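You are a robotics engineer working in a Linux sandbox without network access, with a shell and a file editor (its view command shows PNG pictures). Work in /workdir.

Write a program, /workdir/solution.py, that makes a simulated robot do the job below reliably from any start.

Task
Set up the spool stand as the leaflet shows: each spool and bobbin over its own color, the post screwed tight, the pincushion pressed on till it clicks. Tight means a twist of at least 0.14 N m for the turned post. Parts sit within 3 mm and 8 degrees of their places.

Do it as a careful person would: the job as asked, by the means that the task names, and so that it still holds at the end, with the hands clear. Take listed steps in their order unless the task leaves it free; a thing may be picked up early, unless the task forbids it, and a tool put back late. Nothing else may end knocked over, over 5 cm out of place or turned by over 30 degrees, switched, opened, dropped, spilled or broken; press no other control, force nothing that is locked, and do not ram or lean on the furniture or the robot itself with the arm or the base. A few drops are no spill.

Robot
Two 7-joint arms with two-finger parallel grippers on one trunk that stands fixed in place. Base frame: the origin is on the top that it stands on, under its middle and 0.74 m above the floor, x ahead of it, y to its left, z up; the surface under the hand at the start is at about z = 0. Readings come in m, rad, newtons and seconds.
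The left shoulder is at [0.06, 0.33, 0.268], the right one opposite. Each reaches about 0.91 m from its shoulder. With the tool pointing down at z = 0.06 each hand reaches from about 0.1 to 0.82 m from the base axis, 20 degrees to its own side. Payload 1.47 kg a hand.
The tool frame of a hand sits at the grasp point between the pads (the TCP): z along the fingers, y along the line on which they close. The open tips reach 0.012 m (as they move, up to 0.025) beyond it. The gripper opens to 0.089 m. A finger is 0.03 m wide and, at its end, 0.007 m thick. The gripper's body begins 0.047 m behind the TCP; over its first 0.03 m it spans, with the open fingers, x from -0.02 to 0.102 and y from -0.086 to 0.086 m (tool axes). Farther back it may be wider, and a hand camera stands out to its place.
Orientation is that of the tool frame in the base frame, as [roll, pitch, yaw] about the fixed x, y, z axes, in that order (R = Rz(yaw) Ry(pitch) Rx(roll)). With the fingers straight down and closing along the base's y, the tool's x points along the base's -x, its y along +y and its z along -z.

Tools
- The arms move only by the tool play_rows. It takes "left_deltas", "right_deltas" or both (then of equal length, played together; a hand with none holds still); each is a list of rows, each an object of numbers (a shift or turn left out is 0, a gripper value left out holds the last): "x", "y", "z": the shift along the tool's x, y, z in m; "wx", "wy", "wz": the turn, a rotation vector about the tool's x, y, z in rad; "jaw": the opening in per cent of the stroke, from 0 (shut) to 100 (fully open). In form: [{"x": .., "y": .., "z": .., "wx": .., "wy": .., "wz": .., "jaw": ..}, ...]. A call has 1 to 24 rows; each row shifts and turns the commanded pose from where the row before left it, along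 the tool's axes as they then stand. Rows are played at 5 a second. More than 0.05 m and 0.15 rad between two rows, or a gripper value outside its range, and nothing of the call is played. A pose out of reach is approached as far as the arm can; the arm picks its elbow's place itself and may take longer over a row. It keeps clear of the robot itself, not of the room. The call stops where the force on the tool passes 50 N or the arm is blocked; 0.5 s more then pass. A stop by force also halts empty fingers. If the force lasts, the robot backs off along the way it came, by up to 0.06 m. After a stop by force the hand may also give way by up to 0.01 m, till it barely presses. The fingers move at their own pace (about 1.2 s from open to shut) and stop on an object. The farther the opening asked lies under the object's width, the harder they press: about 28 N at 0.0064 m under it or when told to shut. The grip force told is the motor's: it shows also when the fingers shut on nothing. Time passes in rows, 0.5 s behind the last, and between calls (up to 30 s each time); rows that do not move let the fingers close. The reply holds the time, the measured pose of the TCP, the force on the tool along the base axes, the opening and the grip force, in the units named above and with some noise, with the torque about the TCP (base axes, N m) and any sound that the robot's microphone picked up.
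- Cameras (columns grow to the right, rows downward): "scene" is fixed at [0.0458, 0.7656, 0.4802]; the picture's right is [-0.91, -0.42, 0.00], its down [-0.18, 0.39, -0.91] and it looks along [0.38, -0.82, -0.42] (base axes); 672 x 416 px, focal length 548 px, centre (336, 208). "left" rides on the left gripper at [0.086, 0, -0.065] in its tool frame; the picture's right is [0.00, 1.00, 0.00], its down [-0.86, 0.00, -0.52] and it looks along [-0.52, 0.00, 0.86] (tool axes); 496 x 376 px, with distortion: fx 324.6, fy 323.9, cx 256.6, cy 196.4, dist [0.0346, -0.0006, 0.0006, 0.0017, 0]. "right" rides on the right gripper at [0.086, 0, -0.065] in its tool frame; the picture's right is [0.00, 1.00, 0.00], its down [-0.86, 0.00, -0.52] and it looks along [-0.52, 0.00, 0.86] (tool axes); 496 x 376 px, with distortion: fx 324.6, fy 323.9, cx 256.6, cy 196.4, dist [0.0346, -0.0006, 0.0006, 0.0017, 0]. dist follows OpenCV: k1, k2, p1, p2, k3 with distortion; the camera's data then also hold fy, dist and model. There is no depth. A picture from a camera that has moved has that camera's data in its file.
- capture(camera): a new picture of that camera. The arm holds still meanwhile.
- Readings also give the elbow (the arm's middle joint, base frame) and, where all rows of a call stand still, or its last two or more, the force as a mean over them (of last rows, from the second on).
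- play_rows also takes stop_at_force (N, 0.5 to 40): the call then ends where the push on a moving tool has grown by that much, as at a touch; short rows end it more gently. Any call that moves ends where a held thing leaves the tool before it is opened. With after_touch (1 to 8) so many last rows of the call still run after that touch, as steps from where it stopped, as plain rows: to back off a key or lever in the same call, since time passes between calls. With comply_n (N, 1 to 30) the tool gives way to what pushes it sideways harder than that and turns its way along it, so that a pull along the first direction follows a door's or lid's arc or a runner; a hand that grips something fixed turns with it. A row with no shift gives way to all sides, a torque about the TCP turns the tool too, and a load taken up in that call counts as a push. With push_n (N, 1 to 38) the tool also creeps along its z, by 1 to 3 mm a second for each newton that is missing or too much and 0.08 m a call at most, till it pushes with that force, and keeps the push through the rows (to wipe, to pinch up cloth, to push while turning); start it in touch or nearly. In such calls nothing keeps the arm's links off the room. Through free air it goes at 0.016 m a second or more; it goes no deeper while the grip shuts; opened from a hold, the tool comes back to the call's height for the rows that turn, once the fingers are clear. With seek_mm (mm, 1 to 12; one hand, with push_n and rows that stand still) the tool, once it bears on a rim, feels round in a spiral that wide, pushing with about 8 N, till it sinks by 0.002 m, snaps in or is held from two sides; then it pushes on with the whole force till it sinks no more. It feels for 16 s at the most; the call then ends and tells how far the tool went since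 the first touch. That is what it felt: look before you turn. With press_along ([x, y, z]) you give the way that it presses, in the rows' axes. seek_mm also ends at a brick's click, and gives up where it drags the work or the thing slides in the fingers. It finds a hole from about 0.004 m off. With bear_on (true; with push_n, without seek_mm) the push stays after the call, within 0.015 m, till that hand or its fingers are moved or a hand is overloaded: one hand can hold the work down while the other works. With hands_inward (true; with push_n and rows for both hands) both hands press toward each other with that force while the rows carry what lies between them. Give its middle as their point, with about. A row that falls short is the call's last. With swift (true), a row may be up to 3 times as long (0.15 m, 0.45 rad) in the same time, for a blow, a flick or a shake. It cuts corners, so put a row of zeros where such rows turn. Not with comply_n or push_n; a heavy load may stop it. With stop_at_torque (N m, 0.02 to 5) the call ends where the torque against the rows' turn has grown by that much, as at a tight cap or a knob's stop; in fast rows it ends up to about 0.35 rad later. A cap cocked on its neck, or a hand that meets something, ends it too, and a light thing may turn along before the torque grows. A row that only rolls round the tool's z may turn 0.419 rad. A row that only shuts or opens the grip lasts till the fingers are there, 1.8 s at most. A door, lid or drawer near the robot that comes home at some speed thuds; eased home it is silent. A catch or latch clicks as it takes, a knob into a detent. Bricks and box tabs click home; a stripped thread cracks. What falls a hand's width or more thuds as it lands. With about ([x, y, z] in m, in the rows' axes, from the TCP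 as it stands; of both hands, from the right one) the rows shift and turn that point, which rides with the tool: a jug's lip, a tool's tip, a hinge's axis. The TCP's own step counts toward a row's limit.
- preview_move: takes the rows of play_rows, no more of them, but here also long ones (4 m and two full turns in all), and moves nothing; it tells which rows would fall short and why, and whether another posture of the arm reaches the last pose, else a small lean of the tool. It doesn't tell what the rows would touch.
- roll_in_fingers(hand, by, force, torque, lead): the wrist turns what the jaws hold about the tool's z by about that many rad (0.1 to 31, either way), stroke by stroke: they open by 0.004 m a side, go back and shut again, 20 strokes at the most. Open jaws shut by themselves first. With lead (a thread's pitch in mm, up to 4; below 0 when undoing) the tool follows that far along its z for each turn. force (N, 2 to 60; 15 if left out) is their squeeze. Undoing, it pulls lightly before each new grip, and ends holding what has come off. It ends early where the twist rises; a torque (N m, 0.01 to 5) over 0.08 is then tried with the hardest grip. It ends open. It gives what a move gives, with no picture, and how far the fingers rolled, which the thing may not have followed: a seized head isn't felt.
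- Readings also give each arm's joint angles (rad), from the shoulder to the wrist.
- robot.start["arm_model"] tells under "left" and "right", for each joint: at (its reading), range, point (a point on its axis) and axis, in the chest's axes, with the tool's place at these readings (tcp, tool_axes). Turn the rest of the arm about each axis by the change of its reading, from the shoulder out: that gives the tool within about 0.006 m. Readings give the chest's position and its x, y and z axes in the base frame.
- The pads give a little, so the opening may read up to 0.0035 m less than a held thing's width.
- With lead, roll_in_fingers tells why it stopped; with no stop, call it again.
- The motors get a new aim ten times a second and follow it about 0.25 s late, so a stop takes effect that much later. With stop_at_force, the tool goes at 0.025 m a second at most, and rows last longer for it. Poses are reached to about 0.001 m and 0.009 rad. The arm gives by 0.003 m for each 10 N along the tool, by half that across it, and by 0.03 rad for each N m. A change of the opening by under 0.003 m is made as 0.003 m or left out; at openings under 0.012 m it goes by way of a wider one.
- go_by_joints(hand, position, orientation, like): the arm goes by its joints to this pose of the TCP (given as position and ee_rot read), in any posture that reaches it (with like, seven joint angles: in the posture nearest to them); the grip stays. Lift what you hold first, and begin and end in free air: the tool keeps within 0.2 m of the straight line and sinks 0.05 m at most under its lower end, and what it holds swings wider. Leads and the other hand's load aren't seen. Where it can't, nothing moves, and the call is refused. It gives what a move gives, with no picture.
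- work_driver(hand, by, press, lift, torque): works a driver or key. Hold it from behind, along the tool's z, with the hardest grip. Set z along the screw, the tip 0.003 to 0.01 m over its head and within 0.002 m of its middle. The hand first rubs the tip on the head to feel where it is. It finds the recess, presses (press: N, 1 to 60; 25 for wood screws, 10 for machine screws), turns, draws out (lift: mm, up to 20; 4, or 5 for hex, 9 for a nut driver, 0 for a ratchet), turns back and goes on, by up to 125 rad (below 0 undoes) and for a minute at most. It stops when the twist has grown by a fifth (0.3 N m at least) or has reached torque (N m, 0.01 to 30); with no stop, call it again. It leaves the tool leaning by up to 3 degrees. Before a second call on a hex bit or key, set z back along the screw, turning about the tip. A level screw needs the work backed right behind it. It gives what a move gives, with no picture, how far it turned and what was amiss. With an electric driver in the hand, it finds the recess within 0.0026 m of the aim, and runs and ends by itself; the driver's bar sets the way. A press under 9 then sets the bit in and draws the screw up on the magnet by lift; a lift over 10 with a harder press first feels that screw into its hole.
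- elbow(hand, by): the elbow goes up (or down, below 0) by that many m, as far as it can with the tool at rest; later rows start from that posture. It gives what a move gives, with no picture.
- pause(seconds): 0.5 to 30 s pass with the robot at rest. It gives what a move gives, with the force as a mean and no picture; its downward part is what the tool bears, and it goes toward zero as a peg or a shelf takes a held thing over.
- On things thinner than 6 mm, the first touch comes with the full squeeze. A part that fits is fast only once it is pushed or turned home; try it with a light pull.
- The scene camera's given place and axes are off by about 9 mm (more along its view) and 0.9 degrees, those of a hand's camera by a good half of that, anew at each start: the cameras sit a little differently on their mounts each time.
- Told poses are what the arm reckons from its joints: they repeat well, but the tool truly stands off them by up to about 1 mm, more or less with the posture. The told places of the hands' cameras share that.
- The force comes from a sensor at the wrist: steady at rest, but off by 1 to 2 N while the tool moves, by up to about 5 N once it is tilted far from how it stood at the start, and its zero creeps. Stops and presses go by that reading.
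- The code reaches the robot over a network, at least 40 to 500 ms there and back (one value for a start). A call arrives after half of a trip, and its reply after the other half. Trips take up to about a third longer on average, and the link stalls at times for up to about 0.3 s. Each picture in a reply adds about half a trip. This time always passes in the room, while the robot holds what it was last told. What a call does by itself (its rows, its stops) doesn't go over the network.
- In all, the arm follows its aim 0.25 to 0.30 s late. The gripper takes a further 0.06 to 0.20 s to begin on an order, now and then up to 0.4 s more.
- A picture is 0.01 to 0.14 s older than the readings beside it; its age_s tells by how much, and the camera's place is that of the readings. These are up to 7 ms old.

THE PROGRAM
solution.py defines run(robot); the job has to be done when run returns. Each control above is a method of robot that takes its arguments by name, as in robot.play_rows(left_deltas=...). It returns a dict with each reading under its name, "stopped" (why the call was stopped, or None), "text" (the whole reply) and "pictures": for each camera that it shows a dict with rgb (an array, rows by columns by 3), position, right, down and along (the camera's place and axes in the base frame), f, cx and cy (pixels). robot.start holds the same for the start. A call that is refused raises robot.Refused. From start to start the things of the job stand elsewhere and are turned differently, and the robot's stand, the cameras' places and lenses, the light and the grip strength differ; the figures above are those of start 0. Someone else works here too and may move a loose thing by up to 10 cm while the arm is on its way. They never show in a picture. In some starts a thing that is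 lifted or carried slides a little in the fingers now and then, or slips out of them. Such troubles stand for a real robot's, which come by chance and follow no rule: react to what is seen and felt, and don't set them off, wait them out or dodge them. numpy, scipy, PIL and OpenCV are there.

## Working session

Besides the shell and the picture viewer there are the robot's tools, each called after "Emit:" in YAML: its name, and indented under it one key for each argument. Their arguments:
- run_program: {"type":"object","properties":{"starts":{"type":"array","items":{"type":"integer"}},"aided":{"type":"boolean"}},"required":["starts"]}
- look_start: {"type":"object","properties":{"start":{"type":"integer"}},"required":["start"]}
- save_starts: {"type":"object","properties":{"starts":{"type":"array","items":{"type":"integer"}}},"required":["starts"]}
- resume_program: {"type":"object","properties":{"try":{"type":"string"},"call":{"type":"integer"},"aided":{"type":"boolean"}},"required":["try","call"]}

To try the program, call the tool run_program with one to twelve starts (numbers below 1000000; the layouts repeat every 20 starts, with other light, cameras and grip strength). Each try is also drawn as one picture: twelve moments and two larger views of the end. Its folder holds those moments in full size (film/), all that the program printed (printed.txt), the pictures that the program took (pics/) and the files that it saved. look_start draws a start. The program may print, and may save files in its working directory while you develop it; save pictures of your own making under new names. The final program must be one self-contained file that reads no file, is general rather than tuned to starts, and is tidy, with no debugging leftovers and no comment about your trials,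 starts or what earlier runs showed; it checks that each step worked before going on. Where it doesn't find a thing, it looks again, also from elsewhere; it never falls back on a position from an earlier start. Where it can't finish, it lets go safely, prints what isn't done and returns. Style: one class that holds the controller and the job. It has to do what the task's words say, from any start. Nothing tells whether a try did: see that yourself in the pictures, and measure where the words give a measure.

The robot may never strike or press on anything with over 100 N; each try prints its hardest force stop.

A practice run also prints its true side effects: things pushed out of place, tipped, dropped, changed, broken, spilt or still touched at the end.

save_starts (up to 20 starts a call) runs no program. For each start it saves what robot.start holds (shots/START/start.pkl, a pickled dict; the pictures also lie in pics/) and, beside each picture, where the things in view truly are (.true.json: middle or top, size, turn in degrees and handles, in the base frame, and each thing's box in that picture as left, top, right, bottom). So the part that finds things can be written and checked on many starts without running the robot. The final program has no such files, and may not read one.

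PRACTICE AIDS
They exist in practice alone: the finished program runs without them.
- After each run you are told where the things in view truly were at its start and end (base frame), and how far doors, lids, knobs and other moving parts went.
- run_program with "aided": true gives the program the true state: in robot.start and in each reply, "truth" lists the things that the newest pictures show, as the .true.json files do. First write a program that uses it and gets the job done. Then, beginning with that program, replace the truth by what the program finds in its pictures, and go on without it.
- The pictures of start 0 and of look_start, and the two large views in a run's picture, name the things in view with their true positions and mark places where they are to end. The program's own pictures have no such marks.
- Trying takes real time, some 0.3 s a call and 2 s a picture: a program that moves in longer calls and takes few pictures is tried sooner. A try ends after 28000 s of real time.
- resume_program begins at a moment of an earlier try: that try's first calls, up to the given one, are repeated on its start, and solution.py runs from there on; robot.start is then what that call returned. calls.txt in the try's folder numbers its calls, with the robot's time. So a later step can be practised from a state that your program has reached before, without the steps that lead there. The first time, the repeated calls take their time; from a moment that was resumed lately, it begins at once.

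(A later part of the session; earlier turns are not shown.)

```bash
cd /workdir && cat src/3_space.py
```

```text
def make_arm(start, hand):
    """An arm's joints and tool as they stand at the readings `rest`. Tool poses that fail are kept in `failures`."""
    model, chest, axes = start["arm_model"][hand], np.array(start["chest position"]), np.array(start["chest axes"])
    return Record(rest=np.array(model["at"]), limits=np.array(model["range"]), failures=[],
                  points=chest + model["point"] @ axes, axes=unit(model["axis"] @ axes), tcp=chest + model["tcp"] @ axes,
                  tool_axes=Rotation.from_matrix((model["tool_axes"] @ axes).T).as_matrix())


def forward(arm, joints):
    """For rows of joint angles: the tool's place and axes, and the joints' points and axes."""
    rotation, shift = np.eye(3), np.zeros((len(joints), 3))
    points, axes = [], []
    for point, axis, angle in zip(arm.points, arm.axes, (joints - arm.rest).T):
        after = rotation @ turn(angle[:, None] * axis)
        points.append(rotation @ point + shift)
        axes.append(after @ axis)
        rotation, shift = after, points[-1] - after @ point
    return rotation @ arm.tcp + shift, rotation @ arm.tool_axes, np.stack(points, 1), np.stack(axes, 1)


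def strain(joints):
    """How awkward these postures are. A wrist that is straight or bent backward counts extra."""
    return np.sum(((joints - EASY_POSTURE) * POSTURE_WEIGHTS) ** 2, axis=-1) + np.clip(1.2 - 4 * joints[..., 5], 0, 2)


def joint_bounds(arm):
    return np.maximum(arm.limits[:, 0] + 0.15, -MOST_BEND), np.minimum(arm.limits[:, 1] - 0.15, MOST_BEND)


def inverse(arm, places, axes, joints, rounds=40):
    """Joint angles near `joints` that put the tool at these poses, and whether they do."""
    low, high = joint_bounds(arm)
    for step in range(rounds):
        at, now, points, joint_axes = forward(arm, joints)
        error = np.hstack([places - at, 0.3 * Rotation.from_matrix(axes @ now.swapaxes(1, 2)).as_rotvec()])[..., None]
        slopes = np.concatenate([np.cross(joint_axes, at[:, None] - points), 0.3 * joint_axes], axis=-1)
        ease = ((EASY_POSTURE - joints) * POSTURE_WEIGHTS ** 2 * 0.3 * (step < rounds - 15))[..., None]
        slopes = slopes * ~((joints <= low) | (joints >= high))[..., None] if step % 2 else slopes
        change = ease + slopes @ np.linalg.solve(slopes.swapaxes(1, 2) @ slopes + 1e-4 * np.eye(6),
                                                 error - slopes.swapaxes(1, 2) @ ease)
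        change = change[..., 0] * 0.4 / np.maximum(np.abs(change).max(axis=1), 0.4)
        joints = np.clip(joints + change, low, high)
    return joints, np.linalg.norm(error[..., 0], axis=1) < 3e-4


def hand_balls(opening):
    """Balls (x, y, z, radius) in the tool frame that stand for the hand at this opening."""
    tip, across = tip_reach(opening), np.linspace(-0.015, 0.015, 5)
    finger = [(x, opening / 2 + y, tip - z, radius) for x in across for y, z, radius in (
        (0, 0, 0), (0.007, 0, 0), (0, 0.006, 0), (0.007, 0.006, 0), (0, 0.013, 0), (0.013, 0.011, 0),
        (0, 0.025, 0), (0.014, 0.022, 0.001))]
    finger += [(x, opening / 2 + y, tip - z, radius) for x in (-0.008, 0.008) for y, z, radius in (
        (0.008, 0.036, 0.011), (0.018, 0.048, 0.013), (0.028, 0.062, 0.016), (0.026, 0.078, 0.017))]
    body = [(grid_points((-0.01, 0.01), np.linspace(-0.04, 0.04, 6), (-0.06,)), 0.015),
            (grid_points((-0.02, 0.02), np.linspace(-0.036, 0.036, 4), (-0.088, -0.115, -0.145)), 0.023),
            (grid_points((-0.04,), (0,), (-0.092, -0.112)), 0.021),
            (grid_points((0.086, 0.099), (-0.007, 0.007), (-0.077, -0.09)), 0.016),
            (np.array([(0.07, 0, -0.1), (0.05, 0, -0.112)]), 0.015),
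            (grid_points((0,), (0,), (-0.175, -0.205, -0.235, -0.255)), 0.048)]
    return np.vstack([finger, np.multiply(finger, [1, -1, 1, 1])]
                     + [np.column_stack([points, np.full(len(points), radius)]) for points, radius in body])


def working_balls(width, spare):
    """The hand with its jaws `spare` wider than a part, and its fingers' ends when shut on that."""
    shut = hand_balls(width)
    return np.vstack([hand_balls(width + spare), shut[shut[:, 3] < 0.002]])


def held_balls(part, hold):
    """Points on a held part, as balls in the tool frame."""
    return np.pad(surface(part, hold.at, hold.axis)[::3], ((0, 0), (0, 1)))


def carried(balls, places, axes):
    """Balls in the tool frame, brought to each of these tool poses."""
    middles = places[:, None] + balls[:, :3] @ axes.swapaxes(1, 2)
    return np.concatenate([middles, np.broadcast_to(balls[:, 3:], middles[..., :1].shape)], axis=-1)


def arm_balls(points, axes):
    """Balls that stand for the upper arm, and those for the forearm and wrist, from the joints."""
    def string(first, last, count, radius):
        middles = first[:, None] + (last - first)[:, None] * np.linspace(0, 1, count)[:, None]
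        return np.pad(middles, ((0, 0), (0, 0), (0, 1)), constant_values=radius)

    shoulder, elbow, wrist = points[:, 1], points[:, 3], points[:, 4]
    bend = wrist + 0.18 * axes[:, 4] * np.sign(np.sum((elbow - wrist) * axes[:, 4], axis=1, keepdims=True))
    upper = [string(shoulder, points[:, 2], 6, 0.06), string(elbow - 0.04 * axes[:, 3], elbow + 0.04 * axes[:, 3], 2, 0.06)]
    lower = [string(elbow, bend, 4, 0.06), string(bend, wrist, 5, 0.05),
             string(wrist - 0.035 * axes[:, 5], wrist + 0.035 * axes[:, 5], 2, 0.05)]
    return np.concatenate(upper, axis=1), np.concatenate(lower, axis=1)


def solid(at, half, axes=np.eye(3), margin=0.0):
    """A box with three half sizes, or a cylinder with a radius and a half length, to keep `margin` away from."""
    return Record(at=np.asarray(at, float), half=np.array(half), axes=axes, margin=margin)


def rod(first, last, radius, margin):
    first, last = np.asarray(first, float), np.asarray(last, float)
    return solid((first + last) / 2, (radius, np.linalg.norm(last - first) / 2), frame_about(unit(last - first)), margin)


# The room beside and behind the table, and the mast between the arms.
ROOM_AND_MAST = [solid((0, 1.56, 0), (2, 1, 0.4), margin=0.002), solid((0, -1.62, 0), (2, 1, 0.4), margin=0.002),
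                 solid((-1.2, 0, 0), (1, 2, 0.4), margin=0.002), solid((-0.02, 0, 0), (0.1, 0.05, 0.125), margin=0.008),
                 rod((0, 0, 0.1), (-0.18, 0, 0.95), 0.025, 0.01)]


def part_solid(part, margin):
    shape = KINDS[part.kind]
    return solid(part.at, (shape.radius, shape.half), frame_about(part.axis), margin)


def distance(thing, points):
    local = np.abs((points - thing.at) @ thing.axes)
    if len(thing.half) == 2:
        local = np.stack([np.hypot(local[..., 0], local[..., 1]), local[..., 2]], axis=-1)
    beyond = local - thing.half
    return np.linalg.norm(np.maximum(beyond, 0), axis=-1) + np.minimum(beyond.max(axis=-1), 0) - thing.margin


def clearance(things, balls, enough=0.03):
    """The least room between each row of balls and these solids, up to `enough`."""
    room = np.full(len(balls), enough)
    middle = balls[..., :3].mean(axis=0)
    spread = np.max(np.linalg.norm(balls[..., :3] - middle, axis=-1) + balls[..., 3], axis=0)
    for thing in things:
        near = distance(thing, middle) - spread < enough
        if near.any():
            room = np.minimum(room, np.min(distance(thing, balls[:, near, :3]) - balls[:, near, 3], axis=1))
    return room


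def body_clearance(arm, joints, load, things):
    """The least room that a whole arm has in these postures, among solids and from itself."""
    places, axes, points, joint_axes = forward(arm, joints)
    upper, lower = arm_balls(points, joint_axes)
    hand = carried(load, places, axes)
    stout = hand[:, load[:, 3] > 0.01, None]
    gaps = np.linalg.norm(stout[..., :3] - upper[:, None, :, :3], axis=-1) - stout[..., 3] - upper[:, None, :, 3]
    outer = np.concatenate([lower[:, 3:], hand], axis=1)
    own = np.minimum(gaps.min(axis=(1, 2)), clearance([pillar(arm)], outer)) + 0.008
    return np.minimum(own, clearance(things, np.concatenate([upper[:, 3:], lower[:, :3], outer], axis=1)))


def pillar(arm):
    return rod(arm.points[0] * [1, 1, 0], arm.points[0] + 0.04 * UP, 0.065, 0.005)


def arm_solids(arm, joints, margin):
    """A resting arm with its hand, as solids for the other arm to avoid."""
    (at,), (axes,), (points,), _ = forward(arm, joints[None])
    return [pillar(arm), rod(points[1], points[2], 0.1, margin), rod(points[3], points[4], 0.09, margin),
            solid(at + axes @ [0.025, 0, -0.14], (0.09, 0.09, 0.165), axes, margin)]


def postures(arm, places, axes, load, things, least):
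    """For each tool pose the easiest posture with `least` room, and its strain; infinite where there is none."""
    seeds = np.array([EASY_POSTURE + [0, 0, 0, 0, wrist, 0, roll] for wrist, roll in product((0, -1.2, 1.2), (-2, 0, 2))])
    joints, reached = inverse(arm, np.repeat(places, len(seeds), axis=0), np.repeat(axes, len(seeds), axis=0),
                              np.tile(seeds, (len(places), 1)))
    if reached.any():
        reached[reached] = body_clearance(arm, joints[reached], load, things) >= least
    cost = np.where(reached, strain(joints), np.inf).reshape(len(places), -1)
    return joints.reshape(len(places), -1, 7)[np.arange(len(places)), cost.argmin(axis=1)], cost.min(axis=1)


def raised(arm, joints, lifts):
    """The postures that lift the tool straight up by these heights, as far as that can be done."""
    places, axes, _, _ = forward(arm, joints[None])
    found = [joints]
    for lift in lifts[1:]:
        (higher,), (reached,) = inverse(arm, places + lift * UP, axes, found[-1][None], rounds=15)
        if not reached or np.abs(higher - found[-1]).max() > 0.5 or np.abs(higher - joints).max() > 1.0:
            break
        found.append(higher)
    return np.array(found)


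def sweep(first, last, spacing):
    """Postures along an even turn of all joints, about `spacing` rad apart, and how far along each lies."""
    length = np.abs((last - first) * [1, 1, 1, 1, 0.8, 0.8, 0.4]).max()
    steps = np.linspace(0, 1, 3 + int(length / spacing))
    return first + steps[:, None] * (last - first), steps * length


def is_open_way(arm, first, last, load, things):
    """Whether an even turn of all joints keeps clear. Only next to a tight end may it be as tight as there."""
    for spacing in (0.15, 0.025):
        rows, along = sweep(first, last, spacing)
        room = body_clearance(arm, rows, load, things)
        due = np.minimum(room[0] + 0.04 * along, room[-1] + 0.04 * along[::-1]) - 0.002
        if np.any(room < np.minimum(due, TRAVEL_ROOM)):
            return False
    return True


def branch_out(arm, tree, toward, load, things):
    """Lengthen the nearest of a tree's ways toward a posture while the room lasts. Tells whether it got there."""
    way = min(tree, key=lambda way: np.sum((way[-1] - toward) ** 2))
    rows, _ = sweep(way[-1], toward, 0.03)
    least, count = min(body_clearance(arm, rows[:1], load, things)[0] - 0.0003, TRAVEL_ROOM), 0
    while count < len(rows):
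        blocked = np.flatnonzero(body_clearance(arm, rows[count:count + 16], load, things) < least)
        if blocked.size:
            tree += [way + [rows[count + blocked[0] - 3]]] if count + blocked[0] > 4 else []
            return False
        count += 16
    tree.append(way + [toward])
    return True


def roundabout_way(arm, first, last, load, things):
    """The postures of a way round what is between two postures, from random trees grown at both; or None."""
    chance, trees = np.random.default_rng(), ([[first]], [[last]])
    for step in range(600):
        grown, other = trees[step % 2], trees[1 - step % 2]
        near = grown[chance.integers(len(grown))][-1]
        aim = near + chance.uniform() * (EASY_POSTURE - near + chance.normal(size=7) * 0.8)
        size = len(grown)
        branch_out(arm, grown, np.clip(aim, *joint_bounds(arm)), load, things)
        if len(grown) > size and branch_out(arm, other, grown[-1][-1], load, things):
            way, short = trees[0][-1] + trees[1][-1][-2::-1], [0]
            while short[-1] < len(way) - 1:
                short.append(next((k for k in range(len(way) - 1, short[-1] + 1, -1)
                                   if is_open_way(arm, way[short[-1]], way[k], load, things)), short[-1] + 1))
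            return [way[k] for k in short]
    return None


def in_pieces(arm, first, last):
    """The postures that cut an even turn of all joints into pieces in which the tool goes nearly straight."""
    steps = np.linspace(0, 1, 11)[:, None]
    places = forward(arm, first + steps * (last - first))[0]
    if (np.linalg.norm(places - places[0] - steps * (places[-1] - places[0]), axis=1).max() < 0.14
            and places[:, 2].min() > min(places[0, 2], places[-1, 2]) - 0.03):
        return [last]
    return in_pieces(arm, first, (first + last) / 2) + in_pieces(arm, (first + last) / 2, last)


def find_way(arm, first, last, load, things):
    """A way between two postures: how far to lift the tool first, and the postures to pass from there; or None."""
    def roomy(rows):
        room = body_clearance(arm, rows, load, things)
        return np.flatnonzero(room >= min(TRAVEL_ROOM, room.max() - 0.002))

    lifts = (0.0, 0.025, 0.05, 0.08, 0.115, 0.155, 0.2)
    starts, ends = raised(arm, first, lifts), raised(arm, last, lifts)
    pairs = sorted(product(roomy(starts), roomy(ends)), key=sum)
    for i, j in pairs:
        if is_open_way(arm, starts[i], ends[j], load, things):
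            return lifts[i], in_pieces(arm, starts[i], ends[j])

    i, j = pairs[len(pairs) // 2]
    way = roundabout_way(arm, starts[i], ends[j], load, things)
    return way and (lifts[i], [piece for a, b in zip(way, way[1:]) for piece in in_pieces(arm, a, b)])


def is_end_hold(hold_axis):
    """Whether a part with this axis in the tool frame is held by its flat ends, not round its girth."""
    return abs(hold_axis[1]) > 0.5


def across(hold_axis):
    """The tool's axis that stands square to a held part's."""
    return np.eye(3)[0 if is_end_hold(hold_axis) else 1]


def held_width(kind, hold_axis):
    return 2 * (KINDS[kind].half if is_end_hold(hold_axis) else KINDS[kind].radius)


def tool_poses(hold_at, hold_axis, at, axis, sideways):
    """The tool's places and axes, if it holds a part so, the part is there, and `across` it points `sideways`."""
    def frame(first, second):
        first, second = np.broadcast_arrays(first, second)
        second = unit(second - first * np.sum(first * second, axis=-1, keepdims=True))
        return np.stack([first, second, np.cross(first, second)], axis=-1)

    axes = frame(axis, sideways) @ frame(hold_axis, across(hold_axis)).T
    return at - (axes @ hold_at[..., None])[..., 0], axes


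def rate_holds(part, tilt, straight):
    """The ways a part can sit between the pads, by slant and offset, with their costs for an end at this tilt.

    A `straight` hold has the part along the tool's z, to be screwed or pressed on.
    """
    shape = KINDS[part.kind]
    first, last, wanted = np.divide(shape.straight_grip if straight else shape.grip, 1e3)
    slants = np.radians([0.0] if straight else np.arange(-180, 180, 7.5))
    offsets = grid_points([0.0] if straight else np.arange(-0.012, 0.0121, 0.003), (0,), np.arange(-0.009, 0.0151, 0.0015))
    tip = tip_reach(2 * shape.radius)
    axis = np.column_stack([np.sin(slants), 0 * slants, -np.cos(slants)])[:, None]
    at = [0, 0, tip] + offsets * [1, 1, -1] - axis * (first + last) / 2

    touch = at[:, :, None] + axis[:, :, None] * np.linspace(first, last, 15)[:, None]
    inside = np.minimum(0.015 - np.abs(touch[..., 0]), np.minimum(tip - touch[..., 2], touch[..., 2] - tip + 0.026))
    grip = np.clip(inside / shape.bite, 0, 1).mean(axis=-1) * (last - first) / wanted

    body = hand_balls(2 * shape.radius)
    body = body[body[:, 2] < -0.055]
    to_body = body[:, :3] - at[:, :, None]
    nearest = axis[:, :, None] * np.clip(np.sum(to_body * axis[:, :, None], axis=-1), -shape.half, shape.half)[..., None]
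    apart = np.min(np.linalg.norm(to_body - nearest, axis=-1) - body[:, 3], axis=-1) > shape.radius + 0.003

    leans = np.angle(np.exp(1j * (slants[:, None] + [tilt, -tilt])))
    lean = leans[np.arange(len(slants)), np.abs(leans).argmin(axis=1)]
    up = np.column_stack([np.sin(lean), 0 * lean, -np.cos(lean)])[:, None]
    finger_low = np.minimum(*(np.sum(([x, 0, tip] - at) * up, axis=-1) for x in (-0.015, 0.015)))
    overhang = np.maximum(FLOOR_ROOM - hang(part.kind, [0, 0, np.cos(tilt)]) - finger_low, 0)

    cost = (4 * np.maximum(1 - grip, 0) + 1.3 * lean[:, None] ** 2 + overhang / 0.005
            + 2000 * offsets[:, 0] ** 2 + 10 * np.abs(offsets[:, 2] - 0.003))
    usable = (grip > 0.45) & apart & (overhang <= shape.drops[-1]) & (np.abs(lean) < 1.45)[:, None]
    return Record(at=at, axis=axis[:, 0], cost=np.where(usable, cost, np.inf))


def end_holds(part):
    """The ways a part that lies flat can sit between the pads with its ends, with their costs."""
    shape = KINDS[part.kind]
    offsets = grid_points(np.arange(-0.009, 0.0091, 0.003), (0,), np.arange(-0.003, shape.radius - FLOOR_ROOM, 0.0015))
    cost = 1.5 + 5000 * offsets[:, 0] ** 2 + 100 * np.abs(offsets[:, 2] - 0.005)
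    return Record(at=([0, 0, tip_reach(2 * shape.half)] + offsets * [1, 1, -1])[None], axis=np.eye(3)[1:2], cost=cost[None])


def column_room(balls, places, axes, rise, things):
    """The least room for the hand at these poses and on the way straight up from them."""
    lifts = np.append(np.arange(0, min(rise, 0.04), 0.008), np.arange(0.04, rise + 0.01, 0.015))
    low = carried(balls, places, axes)
    return np.min([clearance(things, low + [0, 0, lift, 0]) for lift in lifts], axis=0)


def grasp_options(arm, part, holds, spare, things):
    """The grasps that this arm can make with its jaws `spare` wider than the part, best first."""
    width = held_width(part.kind, holds.axis[0])
    balls = working_balls(width, spare)
    tips = balls[(balls[:, 2] > 0.0) & np.isin(np.abs(balls[:, 0]), (0, 0.015))]
    options = []
    for side, slant in product((1, -1)[:1 + KINDS[part.kind].reversible], range(len(holds.axis))):
        usable = np.flatnonzero(np.isfinite(holds.cost[slant]))
        closings = heading(np.arange(24) * np.pi / 12) @ frame_about(part.axis).T
        places, axes = tool_poses(holds.at[slant, usable, None], holds.axis[slant], part.at, side * part.axis, closings)
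        facing = (axes[:, 2, 2] < -0.4) & (np.abs(closings[:, 2]) < 0.72)
        if not usable.size or not facing.any():
            continue
        places, axes = places[:, facing], axes[facing]
        room = clearance(things, carried(tips, places.reshape(-1, 3), np.tile(axes, (len(usable), 1, 1))))
        cost = holds.cost[slant, usable, None] + np.where(room > 0, np.exp(-np.abs(room) / 0.001), np.inf).reshape(len(usable), -1)
        for k, best in enumerate(cost.argmin(axis=0)):
            if np.isfinite(cost[best, k]):
                options.append(Record(
                    at=places[best, k], axes=axes[k], side=side, opening=width + spare,
                    hold=Record(at=holds.at[slant, usable[best]], axis=holds.axis[slant]),
                    cost=cost[best, k] + 0.6 * np.arccos(min(-axes[k, 2, 2], 1)) ** 2 + 3 * axes[k, 2, 1] ** 2))
    return reachable(arm, sorted(options, key=lambda option: option.cost)[:400], balls, HOVER, things)


def distrust(arm, pose):
    """A cost for a tool pose that is much like ones at which this arm has failed."""
    return sum(2 * np.exp(-np.sum((pose.at - failure.at) ** 2) / 0.04 ** 2 - np.sum((pose.axes - failure.axes) ** 2) / 0.3)
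               for failure in arm.failures)


def reachable(arm, options, balls, rise, things):
    """Those tool poses that the arm can come down to from `rise` above, with their postures, best first."""
    def poses():
        return np.array([option.at for option in options]), np.array([option.axes for option in options])

    if options:
        for option, room in zip(options, column_room(balls, *poses(), rise, things)):
            loose = [thing for thing in things if thing.margin > FLOOR_ROOM]
            beside = clearance(loose, carried(balls, option.at[None], option.axes[None]))[0] if room > 0 else 0.0
            option.cost += np.exp(-beside / 0.005) + distrust(arm, option) if room > 0 else np.inf
        options = sorted((option for option in options if np.isfinite(option.cost)), key=lambda option: option.cost)[:150]
    if not options:
        return []
    places, axes = poses()
    low, effort = postures(arm, places, axes, balls, things, 0.0)
    high, reached = inverse(arm, places + rise * UP, axes, low, rounds=15)
    reached &= (body_clearance(arm, high, balls, things) > 0) & (np.abs(high - low).max(axis=1) < 0.7)
    for option, joints, cost in zip(options, high, np.where(reached, effort, np.inf)):
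        option.joints, option.cost = joints, option.cost + 0.6 * cost
    return sorted((option for option in options if np.isfinite(option.cost)), key=lambda option: option.cost)


def best_placing(arm, part, hold, goals, things):
    """The best way to bring a part that is held so to one of these goals, or None.

    A part that is laid down should point away from the shoulder, to leave room for the next grasp.
    """
    balls = working_balls(held_width(part.kind, hold.axis), 0.008)
    yaws = np.tile(np.arange(24) * np.pi / 12, 2)
    closings = heading(yaws + np.repeat([np.pi / 2, -np.pi / 2], 24))
    for goal in goals:
        count = 48 if goal.tilt else 24
        ways = (np.sin(goal.tilt) * heading(yaws) + np.cos(goal.tilt) * UP)[:count]
        places, axes = tool_poses(hold.at, hold.axis, goal.at, ways, closings[:count])
        inward = np.maximum(ways @ unit((arm.points[0] - goal.at) * [1, 1, 0]), 0) * (not KINDS[part.kind].reversible)
        for drop in KINDS[part.kind].drops:
            options = [Record(at=at + drop * UP, axes=frame, goal=goal, way=way, drop=drop, cost=drop / 0.005 + cost)
                       for at, frame, way, cost in zip(places, axes, ways, 4 * inward) if frame[2, 2] < -0.1]
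            options = reachable(arm, options, balls, goal.rise - drop, things)
            if options:
                return options[0]
    return None


def viewpoints(camera, target, reach, yaws, elevations, aside):
    """Tool poses whose camera sees `target` from these directions, `aside` of the picture's middle."""
    level = np.arcsin(camera.told_axes[2, 2])
    axes = np.array([pointing_down(yaw, level - elevation) for yaw, elevation in zip(yaws, elevations)])
    return target - axes @ (camera.told_at + camera.told_axes @ [*aside, reach]), axes
```

```bash
cd /workdir && sed -n 1,400p src/4_job.py
```

```text
class NoWay(RuntimeError):
    """An arm can't get to a pose."""


class SpoolStand:
    """The controller of the two arms, what it knows of the table, and the job."""

    def __init__(self, robot):
        self.robot, self.state = robot, robot.start
        self.troubles = (RuntimeError, robot.Refused)
        self.arms = {hand: make_arm(robot.start, hand) for hand in HANDS}
        self.aims = {hand: self.pose(hand) for hand in HANDS}
        self.cameras = {hand: make_camera(robot.start["pictures"][hand], *self.pose(hand)) for hand in HANDS}
        self.parking, self.parked, self.clicked, self.attempt = {}, set(), False, None
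        self.base, self.leaflet, self.boards, self.load = None, None, [], None
        kinds = [("post", "brown"), *product(("spool", "bobbin"), COLOURS), ("cushion", "red")]
        self.parts = [Record(kind=kind, colour=colour, at=None, axis=UP, last_seen=None, fast=False, done=False,
                             name={"post": "post", "cushion": "pincushion"}.get(kind, f"{colour} {kind}"))
                      for kind, colour in kinds]

    # ---- The job

    def run(self):
        try:
            self.survey()
            for _ in range(2):
                for part in self.parts:
                    below = self.part_below(part)
                    if not part.done and (below is None or below.done):
                        self.install(part)
                self.inspect()
                if all(part.done for part in self.parts):
                    break
        except self.troubles as trouble:
            print(f"Stopping: {trouble}")
        finally:
            self.withdraw()
            undone = [part.name for part in self.parts if not part.done]
            print(f"Not done: {', '.join(undone)}." if undone else "The spool stand is set up.")

    def part_below(self, part):
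        name = {"bobbin": f"{part.colour} spool", "cushion": "post"}.get(part.kind)
        return next((other for other in self.parts if other.name == name), None)

    def install(self, part):
        """Bring one part to its seat, turning it upright on the way and starting anew after a mishap."""
        for _ in range(TRIES):
            self.attempt = None
            try:
                self.move_once(part)
            except self.troubles as trouble:
                print(f"The {part.name}: {trouble}")
                self.recover()
            if part.done:
                print(f"The {part.name} is in place.")
                return

    def move_once(self, part):
        """Pick a part up and bring it as near to its end as one grasp can."""
        views = self.locate(part)
        started = self.is_started(part)
        part.fast = part.fast and started
        if started and (part.fast or part.kind in ("spool", "bobbin")):
            part.done = True
            return
        plan = self.plan(part, (None,) if started else (None, *KINDS[part.kind].rests))
        if plan is None:
            part = self.neighbour(part)
            views = self.locate(part)
            plan = self.plan(part, KINDS[part.kind].rests)
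        if plan is None:
            raise RuntimeError("no free grasp was found")
        self.grip(plan.hand, part, plan.grasp, views)
        if started and plan.placing.goal.on_stand:
            self.fasten(plan.hand, part)
            return
        self.glide(plan.hand, self.aims[plan.hand][0] + HOVER * UP)
        (self.mount if plan.placing.goal.on_stand else self.set_down)(plan.hand, part, plan.placing)

    def neighbour(self, part):
        """The loose part that most likely blocks the way to this one."""
        gaps = [(distance(part_solid(part, 0.0), surface(other)).min(), k) for k, other in enumerate(self.parts)
                if other is not part and other.at is not None and not other.done]
        if not gaps or min(gaps)[0] > 0.04:
            raise RuntimeError("no free grasp was found")
        return self.parts[min(gaps)[1]]

    def grip(self, hand, part, grasp, views):
        """Hover over a part, make sure that it is still there, go down and grip it."""
        self.park(self.other(hand))
        self.attempt = hand, grasp
        self.travel(hand, grasp.at + HOVER * UP, grasp.axes, grasp.joints, grasp.opening)
        view = self.look(hand)
        self.review([view], part)
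        views, highest = self.only(part, views + [view]), self.highest_at(part, part.at)
        fit = settle(part, views, fit_outline(part, views, part, resting(part, highest)), highest)
        if (not shows(part, views[-1]) and fit.matched[-1] < 0.38 or has_shifted(part, views[-1])
                or np.linalg.norm(fit.at - part.at) > 0.004):
            raise RuntimeError("it isn't seen where it was")
        part.at, part.axis = fit.at, fit.axis * np.sign(fit.axis @ part.axis)
        at, axes = tool_poses(grasp.hold.at, grasp.hold.axis, part.at, grasp.side * part.axis,
                              grasp.axes @ across(grasp.hold.axis))
        if column_room(hand_balls(grasp.opening), at[None], axes[None], HOVER, self.solids(hand, part))[0] < -0.002:
            raise RuntimeError("something is in the way of the fingers")
        self.glide(hand, at + (HOVER - 0.01) * UP, axes)
        if self.descend(hand, at, 4.0) > 0.0025:
            raise RuntimeError("the fingers met something")
        self.set_jaws(hand, 0.0)
        if not -0.0045 < self.opening(hand) - held_width(part.kind, grasp.hold.axis) < 0.003:
            self.set_jaws(hand, grasp.opening)
            raise RuntimeError("the fingers didn't shut on it")
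        now, axes = self.pose(hand)
        self.load = Record(hand=hand, part=part, at=(part.at - now) @ axes * [1, 0, 1], axis=grasp.hold.axis)
        part.last_seen, part.at = part.at, None

    def carry(self, hand, placing):
        """Bring the held part over a goal, and see how it sits in the fingers. Gives the view from there."""
        self.attempt = hand, placing
        self.travel(hand, placing.at + (placing.goal.rise - placing.drop) * UP, placing.axes, placing.joints)
        return self.check_hold(hand)

    def set_down(self, hand, part, placing):
        """Lower the held part onto a free spot till it touches, and let go."""
        self.carry(hand, placing)
        at, _ = self.line_up(hand, part, placing.goal.at, placing)
        if self.descend(hand, at - 0.005 * UP * (placing.drop == 0), 2.5) > 0.012:
            raise RuntimeError("it touched down too soon")
        self.release(hand)

    def mount(self, hand, part, placing):
        """Bring the held part over its pin, the stud or the tenon, put it on, and check it."""
        view = self.carry(hand, placing)
        for _ in range(3):
            if self.check_base(view):
                at, axes = self.line_up(hand, part, self.seat(part), placing)
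                if self.thread_on(hand, part, at, placing.drop):
                    return self.fasten(hand, part)
                self.glide(hand, at + (placing.goal.rise - placing.drop) * UP, axes)
                view = self.check_hold(hand)
                continue
            self.find_base(hand)
            placing = best_placing(self.arms[hand], part, self.load, self.goals(hand, part, None), self.solids(hand))
            if placing is None:
                break
            view = self.carry(hand, placing)
        raise RuntimeError("it didn't go on")

    def line_up(self, hand, part, goal, placing):
        """Hover so that the part, as it now sits in the fingers, is straight over a goal. Gives the end pose."""
        at, axes = tool_poses(self.load.at, self.load.axis, goal + placing.drop * UP, placing.way,
                              placing.axes @ across(self.load.axis))
        balls = hand_balls(self.opening(hand) + 0.006)
        for extra in [drop for drop in KINDS[part.kind].drops if drop + placing.drop <= KINDS[part.kind].drops[-1]]:
            if column_room(balls, at[None] + extra * UP, axes[None], placing.goal.rise, self.solids(hand))[0] > -0.002:
                placing.drop += extra
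                self.glide(hand, at + (placing.goal.rise - placing.drop + extra) * UP, axes)
                return at + extra * UP, axes
        raise RuntimeError("it has slid too far in the fingers")

    def thread_on(self, hand, part, at, drop):
        """Lower the held part over its pin, feeling for the hole if it lands on the tip. Tells whether it went on."""
        def is_on():
            return self.pose(hand)[0][2] - at[2] + drop < max(KINDS[part.kind].engaged, drop + 0.003)

        end = at - 0.0015 * UP * (drop == 0)
        self.descend(hand, end, 3.0)
        for options in ({}, {"seek_mm": 4}, {"seek_mm": 7}):
            if not is_on():
                self.push(hand, 5, rows=3, **options)
        if is_on() and part.kind in ("spool", "bobbin") and self.pose(hand)[0][2] - end[2] > 0.004:
            self.descend(hand, np.append(self.aims[hand][0][:2], end[2]), 8.0)
        return is_on()

    def fasten(self, hand, part):
        """Screw or press home a part that has been put on, let go of it, and see that it sits."""
        self.clicked = False
        if part.kind == "post":
            self.screw_tight(hand, part)
        if part.kind == "cushion":
            self.press_on(hand)
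        self.release(hand)
        part.fast = part.kind != "cushion" or self.clicked
        self.confirm(hand, part)
        if not part.fast:
            self.press_from_above(hand, part)
            part.fast = self.clicked
            self.confirm(hand, part)
        if not part.fast:
            raise RuntimeError("it didn't click")
        part.done = True

    def screw_tight(self, hand, part):
        """Turn the post down its thread till the twist has risen, and try that twist by a last small turn."""
        self.push(hand, 5, rows=5)
        (now, axes), hold = self.pose(hand), self.load
        self.load, part.at, part.axis = None, self.seat(part), UP
        if abs(hold.at[0]) > 0.001 or angle_between(axes[:, 2], -UP) > 0.025:
            self.set_jaws(hand, 2 * KINDS["post"].radius + 0.008)
            self.glide(hand, np.append((now + axes @ hold.at)[:2], now[2]), pointing_down(np.arctan2(axes[1, 0], axes[0, 0])))
        for _ in range(4):
            self.act(hand, self.robot.roll_in_fingers(hand=hand, by=25, force=20, torque=TRIED_TWIST, lead=1.0))
            if "twist" in (self.state["stopped"] or "") and self.holds_twist(hand):
                return
        raise RuntimeError("it didn't get tight")

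    def holds_twist(self, hand):
        """Whether the post stands up to more than the twist that counts as tight."""
        self.set_jaws(hand, 0.0)
        before = self.twist(hand)
        for _ in range(12):
            at, axes = self.aims[hand]
            self.glide(hand, at, axes @ turn(0.05 * UP))
            twist = self.twist(hand) - before
            if twist > TIGHT_TWIST + 0.03:
                break
        self.set_jaws(hand, 2 * KINDS["post"].radius + 0.012)
        return twist > TIGHT_TWIST + 0.01

    def twist(self, hand):
        self.state = self.robot.pause(seconds=1.0)
        return self.state[f"{hand}_torque"][2]

    def press_on(self, hand):
        """Press straight down, harder and harder, till the pincushion clicks."""
        for force in (24, 31, 38):
            if not self.clicked:
                self.push(hand, force, rows=8)

    def press_from_above(self, hand, part):
        """Press the pincushion with the shut fingertips, in case it slid in the grip before it could click."""
        yaws, top = np.arange(12) * np.pi / 6, self.seat(part) + (KINDS[part.kind].half + tip_reach(0.0)) * UP
        if not self.go_to_best(hand, np.tile(top + 0.04 * UP, (12, 1)), np.array([pointing_down(yaw) for yaw in yaws]), 0 * yaws):
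            raise RuntimeError("it can't be reached from above")
        self.set_jaws(hand, 0.0)
        self.descend(hand, top, 3.0)
        self.press_on(hand)
        self.glide(hand, top + HOVER * UP)

    def release(self, hand):
        """Open the jaws as far as there is room, and lift the hand off."""
        at, axes = self.pose(hand)
        if self.load:
            part, width = self.load.part, self.opening(hand)
            things = self.solids(hand)
            wide = next((width + spare for spare in (0.024, 0.014)
                         if column_room(hand_balls(width + spare), at[None] + 0.002 * UP, axes[None], HOVER, things)[0] > 0),
                        width + 0.008)
            part.at, part.axis, self.load = at + axes @ self.load.at, axes @ self.load.axis, None
            self.set_jaws(hand, wide)
        self.glide(hand, self.aims[hand][0] + 0.015 * UP, step=0.005)
        self.glide(hand, self.aims[hand][0] + (HOVER - 0.015) * UP)

    def confirm(self, hand, part):
        """See whether a part sits on its seat, from where the hand is and, in doubt, from two more sides."""
        views = []
        for _ in range(3):
            views.append(self.look_at(hand, self.seat(part), [view.yaw for view in views], elevation=0.85)
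                         if views else self.look(hand))
            self.check_base(views[-1])
            if self.sits(part, views):
                part.at, part.axis = self.seat(part), UP
                return
        raise RuntimeError("it isn't on its seat")

    def sits(self, part, views):
        """Whether these views show a part on its seat. A single one tells its height only roughly."""
        seat = Record(at=self.seat(part), axis=UP)
        fit = fit_outline(part, self.only(part, views), seat,
                          lambda at, axis: np.append((at - seat.at)[:2] / 0.0002, axis[:2] / 0.005))
        off = fit.at - seat.at
        return (fit.merit > 0.35 and fit.share > 0 and np.linalg.norm(off[:2]) < 0.003
                and abs(off[2]) < (0.003 if len(views) > 1 else 0.0045))

    def inspect(self):
        """Look the whole stand over from three sides."""
        hand, views = self.nearer_hand(self.base.at), []
        for _ in range(3):
            views.append(self.look_at(hand, self.base.at + 0.07 * UP, [view.yaw for view in views], 0.26, 0.8))
            self.check_base(views[-1])
        for part in self.parts:
            part.done = part.done and self.sits(part, views)

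    def recover(self):
        """After a mishap: note the pose that failed, and put down what is still held."""
        if self.attempt:
            self.arms[self.attempt[0]].failures.append(self.attempt[1])
        if self.load:
            hand, part = self.load.hand, self.load.part
            try:
                self.glide(hand, self.aims[hand][0] + 0.03 * UP)
                placings = (best_placing(self.arms[hand], part, self.load, self.goals(hand, part, rest), self.solids(hand))
                            for rest in KINDS[part.kind].rests)
                placing = next((placing for placing in placings if placing), None)
                if placing is None:
                    raise RuntimeError("there is no good way to put it down")
                self.set_down(hand, part, placing)
            except self.troubles as trouble:
                print(f"The {part.name}: {trouble}")
                if self.load:
                    self.descend(hand, self.aims[hand][0] * [1, 1, 0], 3.0)
                    self.release(hand)

    def withdraw(self):
        """Let go of everything and bring both hands clear of the work."""
        for step in (self.recover, *(lambda hand=hand: self.park(hand) for hand in HANDS)):
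            try:
                step()
            except self.troubles as trouble:
                print(f"While withdrawing: {trouble}")

    # ---- Planning

    def seat(self, part):
        return seat_on(self.base, part)

    def is_started(self, part):
        """Whether a part has been put on its pin, the stud or the tenon."""
        off, upright = part.at - self.seat(part), abs(part.axis[2]) if KINDS[part.kind].reversible else part.axis[2]
        return np.linalg.norm(off[:2]) < 0.004 and abs(off[2]) < min(KINDS[part.kind].engaged, 0.007) and upright > 0.98

    def goals(self, hand, part, rest):
        """A part's seat if `rest` is None, else free spots for it to rest on at that tilt in degrees."""
        shape = KINDS[part.kind]
        if rest is None:
            tip = {"post": STUD_TOP, "cushion": KINDS["post"].seat + KINDS["post"].half}.get(part.kind, PIN_TOP)
            return [Record(at=self.seat(part), tilt=0.0, rise=tip + 0.02 - shape.seat + shape.half, on_stand=True)]
        tilt, foot = np.radians(rest), max(shape.radius, shape.half) if rest else shape.r[2] + 0.003
        return [Record(at=spot + hang(part.kind, [0, 0, np.cos(tilt)]) * UP, tilt=tilt, rise=0.05, on_stand=False)
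                for spot in self.free_spots(hand, part, foot)]

    def free_spots(self, hand, part, foot):
        """A few level spots with room all round, near the part and the base."""
        spots = grid_points(np.arange(0.2, 0.5, 0.012), np.arange(-0.42, 0.42, 0.012), (0.0,))
        level = np.ones(len(spots), bool)
        for board in self.boards:
            off_edge = distance(solid(board.at, (*np.divide(board.size, 2), 1.0), turn(board.yaw * UP)), spots)
            level &= np.abs(off_edge) > foot + 0.008
            spots[off_edge < 0, 2] = BOARD_TOP
        loose = [thing for thing in self.solids(hand, part) if thing.margin > FLOOR_ROOM]
        room = np.min([distance(thing, spots + 0.025 * UP) for thing in loose]
                      + [np.linalg.norm(spots - self.base.at, axis=1) - BASE_RADIUS], axis=0) - foot
        from_shoulder = np.linalg.norm((spots - self.arms[hand].points[0])[:, :2], axis=1)
        here = part.last_seen if part.at is None else part.at
        cost = (np.linalg.norm(spots - here, axis=1) + 0.5 * np.linalg.norm(spots - self.base.at, axis=1)
                + 5 * np.maximum(0.06 - room, 0) + 4 * np.maximum(0.3 - from_shoulder, 0)
                + 2 * np.maximum(0.13 - distance(self.leaflet_solid(), spots), 0))
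        cost[~level | (room < 0.025)] = np.inf
        chosen = []
        while len(chosen) < 4 and np.isfinite(cost.min()):
            chosen.append(spots[cost.argmin()])
            cost[np.linalg.norm(spots - chosen[-1], axis=1) < 0.06] = np.inf
        return chosen

    def plan(self, part, rests):
        """The best hand, grasp and placing for one of these ends, counting what is left to do there; or None."""
        tilt = np.degrees(angle_between(part.axis, UP))
        tilt = min(tilt, 180 - tilt) if KINDS[part.kind].reversible else tilt
        plans = []
        for rest in rests:
            left = 0.0 if rest is None else 2.0 + 3.0 * (rest > 45) + 8.0 * (tilt - rest * (rest > 45) < 20)
            for hand in HANDS:
                if all(plan.cost > left for plan in plans):
                    plans += self.plans_for(hand, part, self.goals(hand, part, rest), left + 0.4 * (hand in self.parked))
        return min(plans, key=lambda plan: plan.cost, default=None)

    def plans_for(self, hand, part, goals, cost):
        """This hand's good grasps, each with its placing at one of these goals and its cost on top of `cost`."""
        arm, things, placings, plans = self.arms[hand], self.solids(hand, part), {}, []
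        straight = bool(goals) and goals[0].on_stand and part.kind in ("post", "cushion")
        if not goals or straight and part.axis[2] < 0.98:
            return []
        choices = [rate_holds(part, goals[0].tilt, straight)]
        if KINDS[part.kind].reversible and goals[0].tilt > 1.5 and abs(part.axis[2]) < 0.5:
            choices.append(end_holds(part))
        for holds, (spare, risk) in product(choices, ((0.013, 0.0), (0.007, 0.8))):
            if any(plan.cost < cost + risk + 1.5 for plan in plans):
                continue
            placings.clear()
            for grasp in grasp_options(arm, part, holds, spare, things):
                key = (*grasp.hold.at, *grasp.hold.axis)
                if key not in placings and len(placings) < (6 if any(placings.values()) else 25):
                    placings[key] = best_placing(arm, part, grasp.hold, goals, things)
                if placings.get(key):
                    plans.append(Record(hand=hand, grasp=grasp, placing=placings[key],
                                        cost=cost + risk + grasp.cost + placings[key].cost))
        return plans

    def leaflet_solid(self):
        axes = leaflet_axes(self.leaflet)
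        half = np.array([0.1, LEAFLET_WIDTH / 2, LEAFLET_LENGTH / 2])
        return solid(self.leaflet.at + axes @ (half * [1, 0, 1]), half, axes, 0.008)

    def solids(self, hand, but=None):
        """All that this hand has to keep clear of where it works, the other arm being parked."""
        other = self.other(hand)
        return self.surroundings(but) + arm_solids(self.arms[other], self.parking.get(other, self.joints(other)), 0.03)

    def surroundings(self, but=None):
        """The room and the things on the table, as solids. What isn't known yet is taken to fill the table."""
        things = [solid((0, 0, -1), (2, 2, 1), margin=FLOOR_ROOM), *ROOM_AND_MAST]
```

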